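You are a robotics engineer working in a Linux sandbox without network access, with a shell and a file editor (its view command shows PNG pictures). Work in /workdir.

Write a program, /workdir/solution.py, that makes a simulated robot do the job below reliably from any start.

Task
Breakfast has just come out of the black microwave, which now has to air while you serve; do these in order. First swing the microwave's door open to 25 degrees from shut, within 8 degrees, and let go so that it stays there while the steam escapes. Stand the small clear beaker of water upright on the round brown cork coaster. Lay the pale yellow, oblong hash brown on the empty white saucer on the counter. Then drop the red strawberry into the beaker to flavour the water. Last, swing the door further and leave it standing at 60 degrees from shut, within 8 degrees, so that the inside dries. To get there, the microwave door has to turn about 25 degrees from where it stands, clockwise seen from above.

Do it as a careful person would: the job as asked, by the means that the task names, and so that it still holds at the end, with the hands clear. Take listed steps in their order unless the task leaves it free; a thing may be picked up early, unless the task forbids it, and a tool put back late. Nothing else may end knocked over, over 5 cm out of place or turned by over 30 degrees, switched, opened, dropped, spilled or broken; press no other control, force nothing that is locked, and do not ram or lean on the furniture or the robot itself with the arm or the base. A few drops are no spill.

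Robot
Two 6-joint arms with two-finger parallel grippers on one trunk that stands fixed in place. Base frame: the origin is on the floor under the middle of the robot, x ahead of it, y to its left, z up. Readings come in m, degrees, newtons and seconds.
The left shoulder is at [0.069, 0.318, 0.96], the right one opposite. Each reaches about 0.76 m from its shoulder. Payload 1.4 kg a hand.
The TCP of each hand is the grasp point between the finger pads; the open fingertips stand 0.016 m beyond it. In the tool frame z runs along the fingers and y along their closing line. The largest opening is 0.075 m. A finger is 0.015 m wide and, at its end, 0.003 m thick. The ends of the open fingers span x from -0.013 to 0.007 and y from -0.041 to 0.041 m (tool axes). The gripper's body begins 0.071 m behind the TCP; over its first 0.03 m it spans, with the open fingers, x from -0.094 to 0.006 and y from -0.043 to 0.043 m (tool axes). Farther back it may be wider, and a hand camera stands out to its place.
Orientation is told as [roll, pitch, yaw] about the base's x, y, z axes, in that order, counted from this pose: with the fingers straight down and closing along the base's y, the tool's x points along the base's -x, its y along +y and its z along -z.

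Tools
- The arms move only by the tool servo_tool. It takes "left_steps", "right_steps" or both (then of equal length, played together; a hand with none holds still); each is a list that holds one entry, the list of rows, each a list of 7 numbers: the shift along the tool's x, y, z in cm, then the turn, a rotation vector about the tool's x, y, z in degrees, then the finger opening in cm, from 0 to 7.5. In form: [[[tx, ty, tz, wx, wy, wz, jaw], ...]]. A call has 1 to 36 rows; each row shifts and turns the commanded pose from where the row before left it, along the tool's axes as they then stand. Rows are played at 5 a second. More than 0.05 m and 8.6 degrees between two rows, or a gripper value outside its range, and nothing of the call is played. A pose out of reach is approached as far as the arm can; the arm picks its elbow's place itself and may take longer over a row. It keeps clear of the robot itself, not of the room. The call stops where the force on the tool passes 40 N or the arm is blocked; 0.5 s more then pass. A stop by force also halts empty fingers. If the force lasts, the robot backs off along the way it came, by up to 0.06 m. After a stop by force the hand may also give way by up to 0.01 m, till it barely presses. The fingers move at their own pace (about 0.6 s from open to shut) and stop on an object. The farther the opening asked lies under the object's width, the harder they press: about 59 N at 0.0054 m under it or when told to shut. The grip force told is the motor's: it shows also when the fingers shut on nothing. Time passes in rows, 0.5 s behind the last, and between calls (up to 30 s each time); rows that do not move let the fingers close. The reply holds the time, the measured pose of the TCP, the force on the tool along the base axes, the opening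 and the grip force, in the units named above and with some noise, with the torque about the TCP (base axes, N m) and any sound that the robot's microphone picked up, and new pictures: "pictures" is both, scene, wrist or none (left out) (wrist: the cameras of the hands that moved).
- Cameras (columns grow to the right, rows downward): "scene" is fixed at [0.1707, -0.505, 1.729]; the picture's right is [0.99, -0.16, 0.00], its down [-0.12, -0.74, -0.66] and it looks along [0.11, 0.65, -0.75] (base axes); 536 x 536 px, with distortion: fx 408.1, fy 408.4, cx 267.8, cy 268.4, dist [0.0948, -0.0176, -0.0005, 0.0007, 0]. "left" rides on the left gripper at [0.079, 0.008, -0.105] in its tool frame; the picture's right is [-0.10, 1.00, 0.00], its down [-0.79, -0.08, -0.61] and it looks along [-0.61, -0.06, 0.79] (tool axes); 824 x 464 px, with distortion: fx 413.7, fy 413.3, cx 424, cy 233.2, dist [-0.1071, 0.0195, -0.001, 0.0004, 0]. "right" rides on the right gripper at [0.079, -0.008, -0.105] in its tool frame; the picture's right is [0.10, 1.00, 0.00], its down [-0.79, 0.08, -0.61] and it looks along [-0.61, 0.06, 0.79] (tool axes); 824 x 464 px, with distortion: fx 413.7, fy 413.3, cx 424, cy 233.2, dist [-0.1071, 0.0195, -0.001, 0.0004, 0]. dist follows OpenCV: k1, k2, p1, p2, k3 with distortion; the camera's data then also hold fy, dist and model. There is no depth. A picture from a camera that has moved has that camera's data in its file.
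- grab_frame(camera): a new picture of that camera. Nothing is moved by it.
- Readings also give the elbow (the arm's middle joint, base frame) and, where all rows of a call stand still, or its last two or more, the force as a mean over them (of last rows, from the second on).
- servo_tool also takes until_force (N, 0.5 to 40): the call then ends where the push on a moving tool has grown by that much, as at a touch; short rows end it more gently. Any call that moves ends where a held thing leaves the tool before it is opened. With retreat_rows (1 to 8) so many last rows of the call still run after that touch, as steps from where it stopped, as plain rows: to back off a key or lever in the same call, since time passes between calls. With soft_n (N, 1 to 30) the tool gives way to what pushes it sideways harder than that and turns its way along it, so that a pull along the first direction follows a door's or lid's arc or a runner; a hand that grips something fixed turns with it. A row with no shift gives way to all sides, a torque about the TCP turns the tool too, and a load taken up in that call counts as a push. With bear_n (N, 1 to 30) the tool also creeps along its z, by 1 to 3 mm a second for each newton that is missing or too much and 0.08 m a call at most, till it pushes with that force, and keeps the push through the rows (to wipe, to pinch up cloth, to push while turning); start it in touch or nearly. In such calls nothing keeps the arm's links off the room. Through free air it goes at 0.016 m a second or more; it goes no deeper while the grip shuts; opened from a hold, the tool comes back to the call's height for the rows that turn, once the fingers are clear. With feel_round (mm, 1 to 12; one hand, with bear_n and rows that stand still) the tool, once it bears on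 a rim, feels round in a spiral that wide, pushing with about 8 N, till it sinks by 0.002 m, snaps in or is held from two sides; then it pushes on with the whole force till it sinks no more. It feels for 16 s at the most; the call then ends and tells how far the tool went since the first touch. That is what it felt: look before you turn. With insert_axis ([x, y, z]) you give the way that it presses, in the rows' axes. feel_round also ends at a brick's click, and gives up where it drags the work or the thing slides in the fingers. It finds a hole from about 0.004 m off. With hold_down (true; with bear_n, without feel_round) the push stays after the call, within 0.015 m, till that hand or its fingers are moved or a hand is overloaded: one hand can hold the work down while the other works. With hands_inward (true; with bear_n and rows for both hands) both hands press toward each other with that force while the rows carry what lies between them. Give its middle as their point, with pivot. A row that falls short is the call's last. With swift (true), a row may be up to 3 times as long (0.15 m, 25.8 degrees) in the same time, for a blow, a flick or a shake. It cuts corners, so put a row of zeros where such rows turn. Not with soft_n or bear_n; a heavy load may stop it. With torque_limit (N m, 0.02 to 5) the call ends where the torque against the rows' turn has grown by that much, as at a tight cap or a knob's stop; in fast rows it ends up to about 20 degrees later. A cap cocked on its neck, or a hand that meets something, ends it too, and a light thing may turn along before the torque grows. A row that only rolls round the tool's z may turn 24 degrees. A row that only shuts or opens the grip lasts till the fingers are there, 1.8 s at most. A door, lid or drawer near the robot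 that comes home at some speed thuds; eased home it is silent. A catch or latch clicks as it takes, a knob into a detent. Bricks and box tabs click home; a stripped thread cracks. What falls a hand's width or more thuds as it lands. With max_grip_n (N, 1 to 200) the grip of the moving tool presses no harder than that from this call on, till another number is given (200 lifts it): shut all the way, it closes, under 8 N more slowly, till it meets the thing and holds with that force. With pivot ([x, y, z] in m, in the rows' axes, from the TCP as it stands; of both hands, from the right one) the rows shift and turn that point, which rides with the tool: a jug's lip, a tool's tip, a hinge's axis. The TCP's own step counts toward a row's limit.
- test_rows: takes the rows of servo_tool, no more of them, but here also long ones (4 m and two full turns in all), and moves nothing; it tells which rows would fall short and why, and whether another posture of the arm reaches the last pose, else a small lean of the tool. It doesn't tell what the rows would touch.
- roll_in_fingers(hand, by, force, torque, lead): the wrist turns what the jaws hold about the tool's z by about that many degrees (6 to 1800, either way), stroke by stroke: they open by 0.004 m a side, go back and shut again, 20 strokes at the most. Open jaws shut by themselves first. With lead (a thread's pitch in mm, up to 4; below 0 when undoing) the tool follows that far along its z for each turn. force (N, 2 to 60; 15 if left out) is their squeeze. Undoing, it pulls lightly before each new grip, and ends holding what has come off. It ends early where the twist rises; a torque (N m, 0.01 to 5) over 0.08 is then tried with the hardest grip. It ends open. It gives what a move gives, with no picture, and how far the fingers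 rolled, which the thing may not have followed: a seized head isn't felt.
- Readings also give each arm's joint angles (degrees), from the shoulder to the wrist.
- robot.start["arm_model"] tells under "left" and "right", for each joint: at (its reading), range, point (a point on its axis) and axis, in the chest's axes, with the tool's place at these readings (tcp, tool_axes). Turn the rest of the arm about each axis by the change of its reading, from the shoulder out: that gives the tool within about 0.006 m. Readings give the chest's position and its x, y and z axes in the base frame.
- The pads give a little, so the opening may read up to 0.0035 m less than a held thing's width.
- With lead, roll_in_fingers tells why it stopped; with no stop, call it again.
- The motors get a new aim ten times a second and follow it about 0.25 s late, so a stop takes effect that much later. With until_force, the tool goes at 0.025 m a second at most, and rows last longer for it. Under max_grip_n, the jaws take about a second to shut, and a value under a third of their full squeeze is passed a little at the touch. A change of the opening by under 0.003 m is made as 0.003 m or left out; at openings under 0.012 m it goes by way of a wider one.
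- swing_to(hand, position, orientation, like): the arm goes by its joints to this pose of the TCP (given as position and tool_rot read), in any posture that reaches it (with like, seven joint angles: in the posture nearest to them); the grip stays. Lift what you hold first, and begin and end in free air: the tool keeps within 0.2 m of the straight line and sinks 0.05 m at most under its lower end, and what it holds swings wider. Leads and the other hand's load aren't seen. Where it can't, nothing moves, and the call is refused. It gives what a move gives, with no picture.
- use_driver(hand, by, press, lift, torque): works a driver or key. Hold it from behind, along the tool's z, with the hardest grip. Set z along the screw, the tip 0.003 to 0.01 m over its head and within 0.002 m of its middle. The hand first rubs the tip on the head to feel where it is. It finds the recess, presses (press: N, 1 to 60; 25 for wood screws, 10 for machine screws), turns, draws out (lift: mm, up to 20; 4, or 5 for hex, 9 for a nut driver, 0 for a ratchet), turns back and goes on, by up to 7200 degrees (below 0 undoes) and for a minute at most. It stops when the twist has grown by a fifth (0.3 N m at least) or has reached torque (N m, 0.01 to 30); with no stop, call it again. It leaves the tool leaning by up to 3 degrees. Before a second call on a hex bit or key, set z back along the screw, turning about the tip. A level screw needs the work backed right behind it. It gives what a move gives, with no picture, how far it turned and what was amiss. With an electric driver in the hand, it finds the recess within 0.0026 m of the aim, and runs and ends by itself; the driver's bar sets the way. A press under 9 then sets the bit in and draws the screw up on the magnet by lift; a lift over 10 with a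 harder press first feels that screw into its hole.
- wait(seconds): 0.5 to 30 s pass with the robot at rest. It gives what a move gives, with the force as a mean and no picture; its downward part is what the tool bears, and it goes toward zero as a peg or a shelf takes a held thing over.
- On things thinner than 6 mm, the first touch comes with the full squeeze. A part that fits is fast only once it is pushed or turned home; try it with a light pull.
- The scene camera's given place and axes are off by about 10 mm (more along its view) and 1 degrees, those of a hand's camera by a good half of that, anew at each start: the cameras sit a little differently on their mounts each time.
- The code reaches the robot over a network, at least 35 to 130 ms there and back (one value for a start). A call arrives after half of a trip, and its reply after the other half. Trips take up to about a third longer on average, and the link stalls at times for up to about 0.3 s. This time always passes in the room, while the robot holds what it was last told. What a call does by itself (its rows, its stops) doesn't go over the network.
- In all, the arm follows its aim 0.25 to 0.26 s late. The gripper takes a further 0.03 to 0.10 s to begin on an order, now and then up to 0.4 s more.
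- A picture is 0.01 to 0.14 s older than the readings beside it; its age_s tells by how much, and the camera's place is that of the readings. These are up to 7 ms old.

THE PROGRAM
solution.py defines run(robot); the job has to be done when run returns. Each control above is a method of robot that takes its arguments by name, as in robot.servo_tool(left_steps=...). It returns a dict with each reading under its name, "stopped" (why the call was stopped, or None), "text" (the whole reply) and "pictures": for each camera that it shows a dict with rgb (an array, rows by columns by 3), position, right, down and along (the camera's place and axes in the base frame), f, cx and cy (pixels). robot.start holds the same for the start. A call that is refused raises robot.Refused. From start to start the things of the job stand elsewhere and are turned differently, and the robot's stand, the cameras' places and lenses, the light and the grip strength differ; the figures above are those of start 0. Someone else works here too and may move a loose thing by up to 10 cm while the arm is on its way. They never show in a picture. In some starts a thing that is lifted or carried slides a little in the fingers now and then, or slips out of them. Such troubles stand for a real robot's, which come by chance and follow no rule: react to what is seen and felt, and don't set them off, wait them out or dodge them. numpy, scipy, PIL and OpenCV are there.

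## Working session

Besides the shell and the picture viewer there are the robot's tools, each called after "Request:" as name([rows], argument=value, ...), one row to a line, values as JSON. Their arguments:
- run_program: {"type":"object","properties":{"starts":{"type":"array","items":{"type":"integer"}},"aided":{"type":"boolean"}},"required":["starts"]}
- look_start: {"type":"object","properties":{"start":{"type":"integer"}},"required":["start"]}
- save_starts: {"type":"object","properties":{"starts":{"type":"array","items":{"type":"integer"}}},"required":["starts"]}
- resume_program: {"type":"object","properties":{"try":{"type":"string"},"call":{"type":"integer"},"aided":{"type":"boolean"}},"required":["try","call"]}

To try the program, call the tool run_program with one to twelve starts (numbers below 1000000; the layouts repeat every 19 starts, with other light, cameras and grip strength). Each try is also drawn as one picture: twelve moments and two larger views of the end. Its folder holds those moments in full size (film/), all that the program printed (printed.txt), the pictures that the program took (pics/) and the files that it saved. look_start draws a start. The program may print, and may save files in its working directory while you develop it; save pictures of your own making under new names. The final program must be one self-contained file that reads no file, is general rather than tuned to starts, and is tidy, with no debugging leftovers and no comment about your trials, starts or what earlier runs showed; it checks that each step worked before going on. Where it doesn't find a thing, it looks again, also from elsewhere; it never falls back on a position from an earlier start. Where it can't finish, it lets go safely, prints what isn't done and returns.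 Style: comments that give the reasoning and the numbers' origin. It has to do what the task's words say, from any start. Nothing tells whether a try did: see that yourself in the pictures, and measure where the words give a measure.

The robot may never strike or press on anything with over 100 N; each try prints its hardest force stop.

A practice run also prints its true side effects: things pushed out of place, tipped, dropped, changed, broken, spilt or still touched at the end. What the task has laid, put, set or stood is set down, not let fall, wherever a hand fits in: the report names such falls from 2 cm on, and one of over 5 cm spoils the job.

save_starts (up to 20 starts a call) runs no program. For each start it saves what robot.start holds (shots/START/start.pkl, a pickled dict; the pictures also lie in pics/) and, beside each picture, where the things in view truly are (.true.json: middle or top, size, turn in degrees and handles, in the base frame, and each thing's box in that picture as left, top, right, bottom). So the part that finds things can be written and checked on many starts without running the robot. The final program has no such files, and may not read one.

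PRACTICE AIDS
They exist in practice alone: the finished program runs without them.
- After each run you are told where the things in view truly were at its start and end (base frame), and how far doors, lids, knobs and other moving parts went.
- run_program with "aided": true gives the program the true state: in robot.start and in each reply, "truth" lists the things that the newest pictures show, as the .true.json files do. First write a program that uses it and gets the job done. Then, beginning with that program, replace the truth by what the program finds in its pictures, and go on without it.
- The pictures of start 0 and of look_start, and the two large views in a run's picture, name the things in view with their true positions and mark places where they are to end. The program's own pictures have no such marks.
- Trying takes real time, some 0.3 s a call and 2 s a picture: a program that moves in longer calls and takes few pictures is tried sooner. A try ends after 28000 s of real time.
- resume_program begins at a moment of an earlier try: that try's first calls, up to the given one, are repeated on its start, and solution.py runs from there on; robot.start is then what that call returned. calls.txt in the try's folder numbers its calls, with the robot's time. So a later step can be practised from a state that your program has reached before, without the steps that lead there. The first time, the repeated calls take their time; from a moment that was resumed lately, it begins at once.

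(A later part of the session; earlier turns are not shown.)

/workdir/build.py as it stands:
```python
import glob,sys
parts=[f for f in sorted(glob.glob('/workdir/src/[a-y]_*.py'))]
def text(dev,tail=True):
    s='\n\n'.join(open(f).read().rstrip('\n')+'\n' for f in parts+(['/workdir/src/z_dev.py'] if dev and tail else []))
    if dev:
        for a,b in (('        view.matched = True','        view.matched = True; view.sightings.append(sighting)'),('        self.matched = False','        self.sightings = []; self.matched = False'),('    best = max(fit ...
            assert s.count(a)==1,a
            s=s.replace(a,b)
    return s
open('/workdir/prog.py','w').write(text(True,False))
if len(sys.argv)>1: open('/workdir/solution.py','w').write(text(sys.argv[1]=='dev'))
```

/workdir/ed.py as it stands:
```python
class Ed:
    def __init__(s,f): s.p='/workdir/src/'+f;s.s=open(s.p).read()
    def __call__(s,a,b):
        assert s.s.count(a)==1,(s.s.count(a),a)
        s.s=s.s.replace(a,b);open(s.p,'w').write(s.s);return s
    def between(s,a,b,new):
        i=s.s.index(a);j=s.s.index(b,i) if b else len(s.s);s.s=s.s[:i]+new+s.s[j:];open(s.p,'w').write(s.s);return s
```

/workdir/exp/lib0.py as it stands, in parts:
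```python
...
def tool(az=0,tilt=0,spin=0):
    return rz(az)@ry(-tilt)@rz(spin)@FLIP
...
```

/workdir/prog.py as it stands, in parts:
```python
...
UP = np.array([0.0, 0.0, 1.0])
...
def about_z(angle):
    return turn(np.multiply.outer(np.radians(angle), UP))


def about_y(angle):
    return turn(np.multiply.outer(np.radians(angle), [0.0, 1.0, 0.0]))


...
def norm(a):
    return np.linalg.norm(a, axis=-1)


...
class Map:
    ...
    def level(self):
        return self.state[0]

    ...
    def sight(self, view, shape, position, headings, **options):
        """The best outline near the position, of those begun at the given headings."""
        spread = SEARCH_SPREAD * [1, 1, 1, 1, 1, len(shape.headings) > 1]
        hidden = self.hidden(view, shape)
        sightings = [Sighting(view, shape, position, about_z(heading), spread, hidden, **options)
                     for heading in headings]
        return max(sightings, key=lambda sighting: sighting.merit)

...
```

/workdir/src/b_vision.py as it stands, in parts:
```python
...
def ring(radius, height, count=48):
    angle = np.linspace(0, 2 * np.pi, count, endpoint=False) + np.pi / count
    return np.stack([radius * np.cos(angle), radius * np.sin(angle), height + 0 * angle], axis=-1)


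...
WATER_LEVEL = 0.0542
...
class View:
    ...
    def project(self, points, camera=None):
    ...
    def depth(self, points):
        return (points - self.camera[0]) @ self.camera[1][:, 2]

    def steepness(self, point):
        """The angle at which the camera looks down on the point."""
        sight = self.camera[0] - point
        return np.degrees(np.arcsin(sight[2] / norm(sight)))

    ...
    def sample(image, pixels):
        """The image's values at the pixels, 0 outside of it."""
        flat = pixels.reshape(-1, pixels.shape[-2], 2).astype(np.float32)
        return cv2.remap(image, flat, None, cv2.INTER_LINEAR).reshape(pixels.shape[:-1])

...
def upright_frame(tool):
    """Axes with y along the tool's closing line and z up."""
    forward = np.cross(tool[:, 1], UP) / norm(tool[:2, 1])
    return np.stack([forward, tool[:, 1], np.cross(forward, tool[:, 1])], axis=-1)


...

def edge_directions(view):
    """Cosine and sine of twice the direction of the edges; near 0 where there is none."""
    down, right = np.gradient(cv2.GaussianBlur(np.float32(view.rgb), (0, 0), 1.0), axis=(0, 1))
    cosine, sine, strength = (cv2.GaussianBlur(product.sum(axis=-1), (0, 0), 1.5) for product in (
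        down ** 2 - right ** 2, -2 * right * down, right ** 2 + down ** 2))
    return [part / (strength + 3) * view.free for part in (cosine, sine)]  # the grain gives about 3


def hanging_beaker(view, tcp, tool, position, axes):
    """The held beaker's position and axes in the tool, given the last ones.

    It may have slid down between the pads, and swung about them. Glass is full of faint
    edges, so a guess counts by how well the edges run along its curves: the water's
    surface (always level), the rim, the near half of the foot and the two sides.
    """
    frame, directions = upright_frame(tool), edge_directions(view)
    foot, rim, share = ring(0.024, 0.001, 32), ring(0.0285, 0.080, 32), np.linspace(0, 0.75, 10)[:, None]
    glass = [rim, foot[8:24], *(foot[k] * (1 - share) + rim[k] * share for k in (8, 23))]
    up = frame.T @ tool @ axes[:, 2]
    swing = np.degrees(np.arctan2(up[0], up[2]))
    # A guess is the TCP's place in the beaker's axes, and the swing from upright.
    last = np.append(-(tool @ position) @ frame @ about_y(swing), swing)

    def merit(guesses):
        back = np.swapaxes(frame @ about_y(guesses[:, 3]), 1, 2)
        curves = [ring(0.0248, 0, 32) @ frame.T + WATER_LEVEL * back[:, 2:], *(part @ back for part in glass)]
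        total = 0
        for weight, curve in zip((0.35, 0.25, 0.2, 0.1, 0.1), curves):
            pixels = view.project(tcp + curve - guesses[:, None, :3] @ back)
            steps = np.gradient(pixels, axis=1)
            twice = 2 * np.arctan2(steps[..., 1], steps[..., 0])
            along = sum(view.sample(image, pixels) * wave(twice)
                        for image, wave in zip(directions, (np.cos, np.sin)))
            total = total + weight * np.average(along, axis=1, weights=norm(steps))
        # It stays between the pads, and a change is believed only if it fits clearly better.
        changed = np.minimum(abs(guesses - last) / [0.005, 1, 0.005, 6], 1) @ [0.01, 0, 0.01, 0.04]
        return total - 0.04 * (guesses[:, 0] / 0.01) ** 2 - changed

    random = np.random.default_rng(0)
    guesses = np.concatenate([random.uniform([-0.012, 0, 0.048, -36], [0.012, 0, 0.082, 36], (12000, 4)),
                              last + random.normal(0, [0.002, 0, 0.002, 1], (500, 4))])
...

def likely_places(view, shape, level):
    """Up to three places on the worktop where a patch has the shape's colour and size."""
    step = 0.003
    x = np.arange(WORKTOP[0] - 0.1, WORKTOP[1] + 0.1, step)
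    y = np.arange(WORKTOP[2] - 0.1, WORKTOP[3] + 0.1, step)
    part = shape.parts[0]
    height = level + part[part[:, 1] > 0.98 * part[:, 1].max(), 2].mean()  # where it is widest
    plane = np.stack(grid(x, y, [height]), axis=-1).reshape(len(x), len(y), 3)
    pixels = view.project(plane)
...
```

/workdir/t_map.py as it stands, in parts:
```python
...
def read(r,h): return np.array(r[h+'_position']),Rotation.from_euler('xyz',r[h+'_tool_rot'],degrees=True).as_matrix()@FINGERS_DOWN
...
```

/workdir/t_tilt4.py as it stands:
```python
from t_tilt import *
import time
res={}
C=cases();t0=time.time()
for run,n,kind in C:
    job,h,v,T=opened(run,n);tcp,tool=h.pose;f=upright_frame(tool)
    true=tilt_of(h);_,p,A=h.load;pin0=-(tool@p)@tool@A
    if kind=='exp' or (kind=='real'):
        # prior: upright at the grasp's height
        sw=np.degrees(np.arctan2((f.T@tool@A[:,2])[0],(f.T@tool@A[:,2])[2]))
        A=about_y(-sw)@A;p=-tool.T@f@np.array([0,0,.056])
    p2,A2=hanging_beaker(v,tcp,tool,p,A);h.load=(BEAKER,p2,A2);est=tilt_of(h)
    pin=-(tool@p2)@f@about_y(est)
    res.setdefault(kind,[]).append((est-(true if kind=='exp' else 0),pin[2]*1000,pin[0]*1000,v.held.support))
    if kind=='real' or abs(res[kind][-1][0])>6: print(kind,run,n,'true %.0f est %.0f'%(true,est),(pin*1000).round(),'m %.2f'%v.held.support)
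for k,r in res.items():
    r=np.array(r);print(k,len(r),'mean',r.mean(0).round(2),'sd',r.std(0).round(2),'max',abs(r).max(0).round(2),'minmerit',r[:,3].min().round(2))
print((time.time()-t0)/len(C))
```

```bash
cd /workdir && cp -r src /tmp/src_027 && sed -n 128,151p src/b_vision.py && python - <<'E'
from ed import Ed
e=Ed('b_vision.py')
e.between('def edge_directions(view):','def likely_places(','''def edge_directions(view):
    """Cosine and sine of twice the direction of the edges; near 0 where there is none."""
    down, right = np.gradient(cv2.GaussianBlur(np.float32(view.rgb), (0, 0), 1.0), axis=(0, 1))
    cosine, sine, strength = (cv2.GaussianBlur(product.sum(axis=-1), (0, 0), 1.5) for product in (
        down ** 2 - right ** 2, -2 * right * down, right ** 2 + down ** 2))
    return [part / (strength + 3) * view.free for part in (cosine, sine)]  # the grain gives about 3


def glass_merit(view, directions, feet, axes, count=32):
    """How well each pose of the beaker fits the picture: 0.55 to 0.8 if right, else about 0.3.

    Glass has hardly a colour but is full of faint edges, so this counts how well they run
    along its rim, the near half of its foot, its two sides and its water, which is level.
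    """
    camera = ((view.camera[0] - feet)[:, None] @ axes)[:, 0]  # in the beaker's axes
    facing = np.swapaxes(axes @ about_z(np.degrees(np.arctan2(camera[:, 1], camera[:, 0]))), 1, 2)
    # The wall's radius grows from 0.0235 by 0.075 of the height; the sight grazes it here.
    aside = np.arccos(np.clip((0.0235 + 0.075 * camera[:, 2:]) / norm(camera[:, None, :2]), 0, 1))
    height = np.linspace(0.004, 0.076, count // 3) + 0 * aside
    radius = 0.0235 + 0.075 * height
    sides = [np.stack([radius * np.cos(aside), k * radius * np.sin(aside), height], axis=-1) for k in (1, -1)]
    foot = np.roll(ring(0.0235, 0.001, count), count // 4, axis=0)[:count // 2]
    curves = [part @ facing for part in (ring(0.0295, 0.080, count), foot, *sides)]
    curves.append(ring(0.0248, 0, count) + WATER_LEVEL * facing[:, 2:])
    total = seen = 0
    for weight, curve in zip((0.25, 0.18, 0.13, 0.13, 0.31), curves):
        pixels = view.project(feet[:, None] + curve)
        steps = np.gradient(pixels, axis=1)
        twice = 2 * np.arctan2(steps[..., 1], steps[..., 0])
        along = sum(view.sample(image, pixels) * wave(twice)
                    for image, wave in zip(directions, (np.cos, np.sin)))
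        total = total + weight * np.average(along, axis=1, weights=norm(steps) + 1e-9)
        seen = seen + weight * view.sample(view.free, pixels).mean(axis=1)
    return total / np.maximum(seen, 0.9)


def best_guess(merit, guesses, spread):
    """The best guess and its merit, after the better ones have been varied ever less."""
    random = np.random.default_rng(0)
    for kept, share in ((400, 1), (200, 0.7), (100, 0.5), (40, 0.3)):
        guesses = guesses[np.argsort(-merit(guesses))[:kept]]
        varied = random.normal(np.repeat(guesses, 10, axis=0), share * np.array(spread))
        guesses = np.concatenate([guesses, varied])
    merits = merit(guesses)
    return guesses[merits.argmax()], merits.max()


def standing_beaker(view, places):
    """The place near those given at which an upright beaker fits best, and its merit."""
    directions, middles = edge_directions(view), places + 0.05 * UP
    shown = view.sample(view.free, view.project(middles)[None])[0] * (view.depth(middles) > 0.06) > 0.5
    places = places[shown & (view.steepness(places) > 24)]
    if not len(places):
        return view.camera[0], 0.0
    rough = glass_merit(view, directions, places, np.eye(3), count=16)
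    return best_guess(lambda feet: glass_merit(view, directions, feet, np.eye(3)),
                      places[np.argsort(-rough)[:200]], [0.0012, 0.0012, 0.0006])


def hanging_beaker(view, tcp, tool, position, axes):
    """The held beaker's position and axes in the tool, given the last ones.

    It may have slid down between the pads, and swung about them.
    """
    frame, directions = upright_frame(tool), edge_directions(view)
    up = frame.T @ tool @ axes[:, 2]
    swing = np.degrees(np.arctan2(up[0], up[2]))
    # A guess is the TCP's place in the beaker's axes, and the swing from upright.
    last = np.append(-(tool @ position) @ frame @ about_y(swing), swing)

    def merit(guesses):
        swung = frame @ about_y(guesses[:, 3])
        fit = glass_merit(view, directions, tcp - (swung @ guesses[:, :3, None])[..., 0], swung)
        # It stays between the pads, and a change is believed only if it fits clearly better.
        changed = np.minimum(abs(guesses - last) / [0.005, 1, 0.005, 6], 1) @ [0.01, 0, 0.01, 0.04]
        return fit - 0.04 * (guesses[:, 0] / 0.01) ** 2 - changed

    random = np.random.default_rng(0)
    guesses = np.concatenate([random.uniform([-0.012, 0, 0.048, -36], [0.012, 0, 0.082, 36], (12000, 4)),
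                              last + random.normal(0, [0.002, 0, 0.002, 1], (500, 4))])
    (*pinch, angle), fit = best_guess(merit, guesses, [0.0012, 0.0006, 0.0012, 2.5])
    if fit < 0.45:
        return position, axes
    return -tool.T @ frame @ about_y(angle) @ pinch, about_y(angle - swing) @ axes


''')
e('''np.arcsin(sight[2] / norm(sight)))''','''np.arcsin(sight[..., 2] / norm(sight)))''')
s=open('build.py').read()
s=s.replace("""('    merits = merit(guesses)','    merits = merit(guesses); view.held = type("S", (), dict(visible=1, support=merits.max()))')""","""('    if fit < 0.45:','    view.held = type("S", (), dict(visible=1, support=fit))\\n    if fit < 0.45:')""")
open('build.py','w').write(s)
E
python build.py && timeout 560 python t_tilt4.py 2>&1 | tail -12
```

```text
    np.array([[0.007, 0, 0.016], [0.007, 0.003, 0.016], [-0.006, 0, 0.016], [-0.006, 0.003, 0.016],
              [0.007, 0.009, -0.013], [0.007, 0, -0.013], [-0.027, 0, -0.013]]),
    np.array([[0.007, 0.009, -0.013], [0.007, 0, -0.013], [-0.027, 0, -0.013], [-0.05, 0, -0.045],
              [0.007, 0.025, -0.05], [0.007, 0.025, -0.07], [0.007, 0, -0.07], [-0.06, 0, -0.07],
              [-0.03, 0.024, -0.05]]))
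RAIL = block([-0.03, -0.045, -0.09], [0.007, 0.045, -0.061])


class View:
    """One picture of a hand camera.

    camera is its estimated true (position, axes); camera_at gives these for a filter state.
    """

    def __init__(self, picture, gap, side=0, camera_at=None):
        self.picture, self.gap, self.side, self.camera_at = picture, gap, side, camera_at
        self.matched = False  # whether an outline in it has corrected the camera's place
        self.rgb = np.asarray(picture["rgb"])
        self.size = np.array(self.rgb.shape[1::-1])
        self.camera = None
        self.free = None  # 1 where the hand is not in the way
        self.channels = None
        self.scores = {}

exp 026_start3811 20 true -19 est -31 [ 0. -0. 70.] m 0.65
real 025_start5711 14 true 0 est -28 [-5.  0. 84.] m 0.62
real 025_start5711 15 true 0 est -27 [-5. -0. 83.] m 0.66
exp 23 mean [ 0.1  74.65 -0.48  0.61] sd [3.43 3.84 1.43 0.05] max [12.44 78.77  3.73  0.72] minmerit 0.53
real 2 mean [-27.44  83.77  -4.92   0.64] sd [0.41 0.65 0.41 0.02] max [27.85 84.42  5.33  0.66] minmerit 0.62
plain 62 mean [ 0.27 57.4  -0.65  0.69] sd [1.28 4.47 1.53 0.04] max [ 5.43 76.4   4.56  0.81] minmerit 0.59
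0.25662653473601943
```

```bash
cd /workdir && cat src/c_map.py
```

```text
# ---------------------------------------------------------------------------------- map

# How far an outline may be shifted and turned (rad) from where it is first tried.
SEARCH_SPREAD = np.array([0.012, 0.012, 0.004, 0.02, 0.02, 0.4])


class Thing:
    """What is known of a thing; slot indexes its x, y and heading in the filter's state."""

    def __init__(self, shape, slot):
        self.shape, self.slot, self.name = shape, slot, shape.name
        self.known = False  # whether the state holds its place
        self.held = False  # by a hand or, the strawberry, by the beaker
        self.fresh = False  # whether the newest picture showed it
        self.handled = False  # whether a hand has had it
        self.lift = 0.0  # of its foot above the counter

    @property
    def located(self):
        return self.known or self.held


class Map:
    """Kalman filter over the counter's height, both arms' errors and the things' places."""
    # Outline points of one thing share their errors (blur, shadow, a rough model), so all of
    # them together count as this many measurements.
    POINTS_PER_OUTLINE = 8
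    # A sighting that needs the state changed by over 5 standard deviations shows a moved thing.
    GATE = 25.0

    def __init__(self):
        self.state, spread = np.array([COUNTER_HEIGHT]), [0.008]

        def new_slot(spreads):
            spread.extend(spreads)
            self.state = np.append(self.state, np.zeros(len(spreads)))
            return np.arange(len(spread) - len(spreads), len(spread))

        self.arm_slots = {side: new_slot([1.0] * (ERROR_TERMS + 6)) for side in (1, -1)}
        self.things = {shape: Thing(shape, new_slot([0, 0, 0])) for shape in LOOSE_THINGS}
        self.oven = Thing(OVEN, new_slot([0, 0, 0, 0]))  # the fourth is the door's angle
        self.covariance = np.diag(np.square(spread))
        self.looked_from = {side: (np.zeros(3), np.eye(3)) for side in (1, -1)}
        self.counter_colour = {}  # of each side's camera

    @property
    def level(self):
        return self.state[0]

    @property
    def door_angle(self):
        return self.state[self.oven.slot[3]]

    def heading(self, thing):
        return self.state[thing.slot[2]]

    def pose(self, shape, state=None):
        """Position and axes of a loose thing, the microwave, its door or the handle."""
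        state = self.state if state is None else state
        thing = self.things.get(shape, self.oven)
        x, y, heading = state[thing.slot[:3]]
        if shape in (DOOR, HANDLE):
            heading -= state[thing.slot[3]]
        return np.array([x, y, state[0] + thing.lift]), about_z(heading)

    def place(self, shape):
        return self.pose(shape)[0]

    def points(self, shape):
        position, axes = self.pose(shape)
        return shape.points @ axes.T + position

    def standing(self):
        """The loose things whose place on the counter is known."""
        return [thing for thing in self.things.values() if thing.known and not thing.held]

    def reset(self, slot, values, spreads):
        """Forgets what was known of these entries of the state."""
        self.state[slot] = values
        self.covariance[slot, :] = self.covariance[:, slot] = 0
        self.covariance[slot, slot] = np.square(spreads)

    def put(self, thing, position, heading, spread):
        turnable = len(thing.shape.headings) > 1
        self.reset(thing.slot, [position[0], position[1], heading * turnable],
                   [spread, spread, 30 * turnable])
        thing.known, thing.held = True, False

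    def doubt_door(self, angle, spread):
        self.reset(self.oven.slot[3:], [angle], [spread])
        self.oven.fresh = False

    # ------------------------------------------------------------------ the arms' errors

    def fading(self, side, position, axes):
        """How much of the local error at the last picture still holds at these poses."""
        then = self.looked_from[side]
        way = norm(position - then[0]) + 0.1 * norm(turn_between(then[1], axes))
        return np.exp(-0.5 * (way / LOCAL_RANGE) ** 2)

    def error_matrix(self, side, position, axes):
        position, axes = np.reshape(position, (-1, 3)), np.reshape(axes, (-1, 3, 3))
        chain = Chain(side, joints_for(side, position, axes))
        local = self.fading(side, position, axes)[:, None, None] * np.diag(LOCAL_SPREAD)
        return np.concatenate([error_terms(side, chain), local], axis=2)

    def error(self, side, position, axes):
        error = self.error_matrix(side, position, axes) @ self.state[self.arm_slots[side]]
        return error.reshape(np.shape(position)[:-1] + (6,))

    def true_pose(self, side, position, axes):
        """Where the tool is when it reads these poses."""
        error = self.error(side, position, axes)
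        return position + error[..., 3:], turn(error[..., :3]) @ axes

    def read_pose(self, side, position, axes):
        """What the tool reads when it is at these poses."""
        read = position, axes
        for _ in range(3):
            error = self.error(side, *read)
            read = position - error[..., 3:], turn(-error[..., :3]) @ axes
        return read

    # ------------------------------------------------------------------------- pictures

    def open_view(self, side, read, mount, picture, gap):
        """Prepares a picture taken at the read pose of the tool."""
        local = self.arm_slots[side][-6:]
        kept = self.fading(side, *read)
        self.state[local] *= kept
        self.covariance[local, :] *= kept
        self.covariance[:, local] *= kept
        # The small extra stands for friction and for the picture being a little old.
        self.covariance[local, local] += 1 - kept ** 2 + 0.03
        self.looked_from[side] = read
        matrix = self.error_matrix(side, *read)[0]

        def camera_at(state):
            error = matrix @ state[self.arm_slots[side]]
            axes = turn(error[:3]) @ read[1]
            return read[0] + error[3:] + axes @ mount[0], axes @ mount[1]

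        view = View(picture, gap, side, camera_at)
        view.camera = camera_at(self.state)
        view.mask_hand(mount)
        x, y = grid(np.arange(0.32, 0.48, 0.006), np.arange(-0.25, 0.75, 0.006))
        counter = np.stack([x, y, self.level + 0 * x], axis=-1)
        for thing in self.standing():
            counter = counter[norm((counter - self.place(thing.shape))[:, :2])
                              > thing.shape.radius + 0.01]
        self.counter_colour.setdefault(side, view.take_colours(counter, self.counter_colour.get(side)))
        return view

    def absorb(self, sighting):
        """Iterated Kalman update with an outline; returns False if it fails the gate."""
        view, shape = sighting.view, sighting.shape
        thing = self.things.get(shape, self.oven)
        used = np.concatenate([[0], self.arm_slots[view.side], thing.slot])
        noise = sighting.tolerance ** 2 * max(len(sighting.local) / self.POINTS_PER_OUTLINE, 1)

        def residuals(state):
            return sighting.residuals(*self.pose(shape, state), view.camera_at(state))

        state = self.state
        for _ in range(3):
            now = residuals(state)
            slopes = np.zeros((len(now), len(state)))
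            for index, nudged in zip(used, state + 1e-5 * np.eye(len(state))[used]):
                slopes[:, index] = (residuals(nudged) - now) / 1e-5
            cross = self.covariance @ slopes.T
            expected = slopes @ cross + noise * np.eye(len(now))
            weights = np.linalg.solve(expected, slopes @ (state - self.state) - now)
            state = self.state + cross @ weights
        surprise = weights @ slopes @ cross @ weights
        if surprise > self.GATE:
            return False
        self.state = state
        self.covariance = self.covariance - cross @ np.linalg.solve(expected, cross.T)
        self.covariance = (self.covariance + self.covariance.T) / 2
        view.camera = view.camera_at(state)
        view.matched = True
        return True

    def hidden(self, view, shape):
        """Mask of the known things that stand before this one; flat dishes hide nothing."""
        def distance(other):
            return norm(self.place(other) + other.height * UP - view.camera[0])

        mask = np.zeros(view.free.shape, np.uint8)
        if shape in self.things:
            for other in self.standing():
                if other.shape not in (shape, *DISHES) and (
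                        not self.things[shape].known or distance(other.shape) < distance(shape)
                        or (shape in DISHES and other.lift > 0)):
                    mask |= view.cover(self.points(other.shape))
        return cv2.dilate(mask, np.ones((5, 5)))

    def sight(self, view, shape, position, headings, **options):
        """The best outline near the position, of those begun at the given headings."""
        spread = SEARCH_SPREAD * [1, 1, 1, 1, 1, len(shape.headings) > 1]
        hidden = self.hidden(view, shape)
        sightings = [Sighting(view, shape, position, about_z(heading), spread, hidden, **options)
                     for heading in headings]
        return max(sightings, key=lambda sighting: sighting.merit)

    def follow(self, view, thing):
        """Finds a known thing where it is expected, or marks it as lost if it plainly isn't."""
        shape = thing.shape
        sighting = self.sight(view, shape, self.place(shape), [self.heading(thing)])
        if shape is STRAWBERRY and sighting.convincing(0.8, 0.4):
            # Seen end on, the berry is round: such a view may have got its heading wrong,
            # and may itself only overrule a heading that fits much worse.
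            other = self.sight(view, shape, sighting.position, shape.headings)
            turned = norm(turn_between(other.axes, self.pose(shape)[1])) > 0.5
            sight = other.position - view.camera[0]
            end_on = abs(sight @ other.axes[:, 0]) > 0.6 * norm(sight)
            if turned and other.merit > sighting.merit + (0.2 if end_on else 0.06):
                self.put(thing, self.place(shape), heading_of(other.axes), 0.006)
                sighting = other
        # Past a load only a short piece of outline shows, and then nearly all of it has to fit.
        fits = sighting.convincing(0.35, 0.6) or sighting.convincing(0.2, 0.9)
        thing.fresh = fits and self.absorb(sighting)
        # The berry is red in any shade, and so small that clutter has edges to fit it.
        if not thing.fresh and sighting.visible >= 0.35 and shape is not STRAWBERRY:
            shaded = self.sight(view, shape, self.place(shape), [self.heading(thing)], by_colour=False)
            thing.fresh = shaded.convincing(0.35, 0.6) and self.absorb(shaded)
        return sighting

    def discover(self, view, thing, support):
        """Searches the whole picture for a thing that is new, lost or not where it was."""
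        shape = thing.shape
        places = [place + self.lift_at(shape, place) * UP for place in likely_places(view, shape, self.level)
                  if view.steepness(place) > 24]
        # These places are good to about 0.01 m, which is many pixels from nearby.
        sightings = [self.sight(view, shape, place, shape.headings,
                                reach=int(np.clip(0.01 * view.picture["f"] / view.depth(place), 12, 30)))
                     for place in places]
        sightings = [sighting for sighting in sightings if sighting.convincing(0.7, support)]
        if not sightings:
            return
        best = max(sightings, key=lambda sighting: sighting.merit)
        if thing.known:
            # It may be where it was, and only the arm's error was larger than expected.
            same = self.sight(view, shape, best.position, [self.heading(thing)])
            if same.convincing(0.7, 0.6) and self.absorb(same):
                thing.fresh = True
                return
        before = self.state.copy(), self.covariance.copy(), thing.known, thing.lift
        self.put(thing, best.position, heading_of(best.axes), 0.05)
        thing.lift = self.lift_at(shape, best.position)
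        thing.fresh = self.absorb(best)
        if not thing.fresh:
            self.state, self.covariance, thing.known, thing.lift = before

    def lift_at(self, shape, position):
        """Height above the counter of what would carry the shape at the position."""
        for dish, reach, height in ((COASTER, COASTER.radius, COASTER.height),
                                    (SAUCER, 0.04, IN_SAUCER)):
            if shape not in DISHES and self.things[dish].known \
                    and norm((position - self.place(dish))[:2]) < reach:
                return height
        return 0.0

    def in_beaker(self, view):
        """Whether the view shows the strawberry's red on the water's surface, where it floats.

        It shows from above only, for the beaker's wall washes the red out.
        """
        water = view.cover(BEAKER.parts[0] + self.place(BEAKER)) * view.free
        red = (view.channels[1] > 0.35) & (view.channels[2] > -0.25)
        share = (red * water).sum() / max(water.sum(), 500)
        return share > 0.03  # the berry makes 0.1 to 0.45 of it, things behind the beaker under 0.005

    def door_doubt(self):
        return np.sqrt(self.covariance[self.oven.slot[3], self.oven.slot[3]])

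    def sight_handle(self, view):
        """The handle, where it stands bright before the black door, or None."""
        if self.oven.known:
            doubt = 3 * self.door_doubt()
            # From nearby, the arm's error alone can shift the bar by its own width.
            angles, aside = grid(np.linspace(-doubt, doubt, 1 + 2 * int(doubt / 0.4)),
                                 np.linspace(-0.015, 0.015, 13))
            axes = about_z(self.heading(self.oven) - self.door_angle - angles)
            hinges = self.place(OVEN) + aside[:, None] * axes[..., 1]
            # The nearer to what is expected, the likelier.
            weights = 1 - 0.2 * (angles / max(doubt, 1)) ** 2 - 0.1 * (aside / 0.015) ** 2
        else:
            # The door is shut at first and faces the robot roughly, somewhere at its left.
            feet = grid(np.arange(0.3, 0.6, 0.006), np.arange(0.3, 0.7, 0.003), [self.level])
            hinges = np.stack(feet, axis=-1) - HANDLE_AT
            axes = np.broadcast_to(np.eye(3), (len(hinges), 3, 3))
            weights = front_merit(view, hinges)
        merit = weights * bar_merit(view, hinges, axes)
        best = merit.argmax()
        if merit[best] > 0.1:  # a plain bar gives 0.5
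            spread = SEARCH_SPREAD * [1, 1, 1, 1, 1, 0]
            return Sighting(view, HANDLE, hinges[best], axes[best], spread, reach=9)
        return None

    def sight_door(self, view):
        """The dark outline of the door (while shut, of the whole box) that fits best."""
        shape = OVEN if self.door_angle < 1 else DOOR
        hinge, axes = self.pose(shape)
        count = int(2.5 * self.door_doubt() / 1.5)  # 1.5 degrees move the free edge by 0.01 m
        spread = SEARCH_SPREAD * [1, 1, 1, 0, 0, 0.08]
        return max((Sighting(view, shape, hinge, about_z(1.5 * step) @ axes, spread, reach=16)
                    for step in range(-count, count + 1)), key=lambda sighting: sighting.merit)

    def follow_microwave(self, view):
        """Measures the door's angle by its handle and by its outline."""
        oven = self.oven
        if not oven.known and view.camera[0][1] < 0.2:  # from far aside, its distance can't be told
            return
        handle = self.sight_handle(view)
        if handle and handle.convincing(0.3 if oven.known else 0.6, 0.7):
            if not oven.known:
                self.reset(oven.slot, [*handle.position[:2], 0, 0], [0.05, 0.05, 4.0, 0.0])
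            oven.fresh = self.absorb(handle)
            oven.known = oven.known or oven.fresh
        if oven.known:
            body = self.sight_door(view)
            if body.convincing(0.15 if oven.fresh else 0.25, 0.55):
                oven.fresh = (self.absorb(body) and self.door_doubt() < 1.2) or oven.fresh

    def take_in(self, view):
        """Updates the map with all that the picture shows."""
        for thing in [*self.things.values(), self.oven]:
            thing.fresh = False
            if thing.known:  # half a millimetre for what the shape's model gets wrong
                self.covariance[thing.slot[:2], thing.slot[:2]] += 0.0005 ** 2
        loose = [thing for thing in self.things.values() if not thing.held]
        missed = []
        for thing in loose:
            # Seen more flatly than this, a dish is a sliver that fits any bright line.
            if thing.known and view.steepness(self.place(thing.shape)) > 17:
                sighting = self.follow(view, thing)
                if sighting.visible > 0.7 and sighting.filled < 0.2:
                    missed.append(thing)
        for thing in loose:
            if not thing.fresh:  # it takes more to move a thing whose place isn't seen empty
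                self.discover(view, thing, 0.72 if thing in missed or not thing.known else 0.85)
        for thing in missed:
            if not thing.fresh:  # once more, now that the other things have fixed the camera
                sighting = self.follow(view, thing)
                thing.known = thing.fresh or sighting.visible <= 0.7 or sighting.filled >= 0.2
        berry = self.things[STRAWBERRY]
        if berry.handled and not berry.held:
            berry.held = self.things[BEAKER].known and self.in_beaker(view)
        self.follow_microwave(view)
        view.scores.clear()
```

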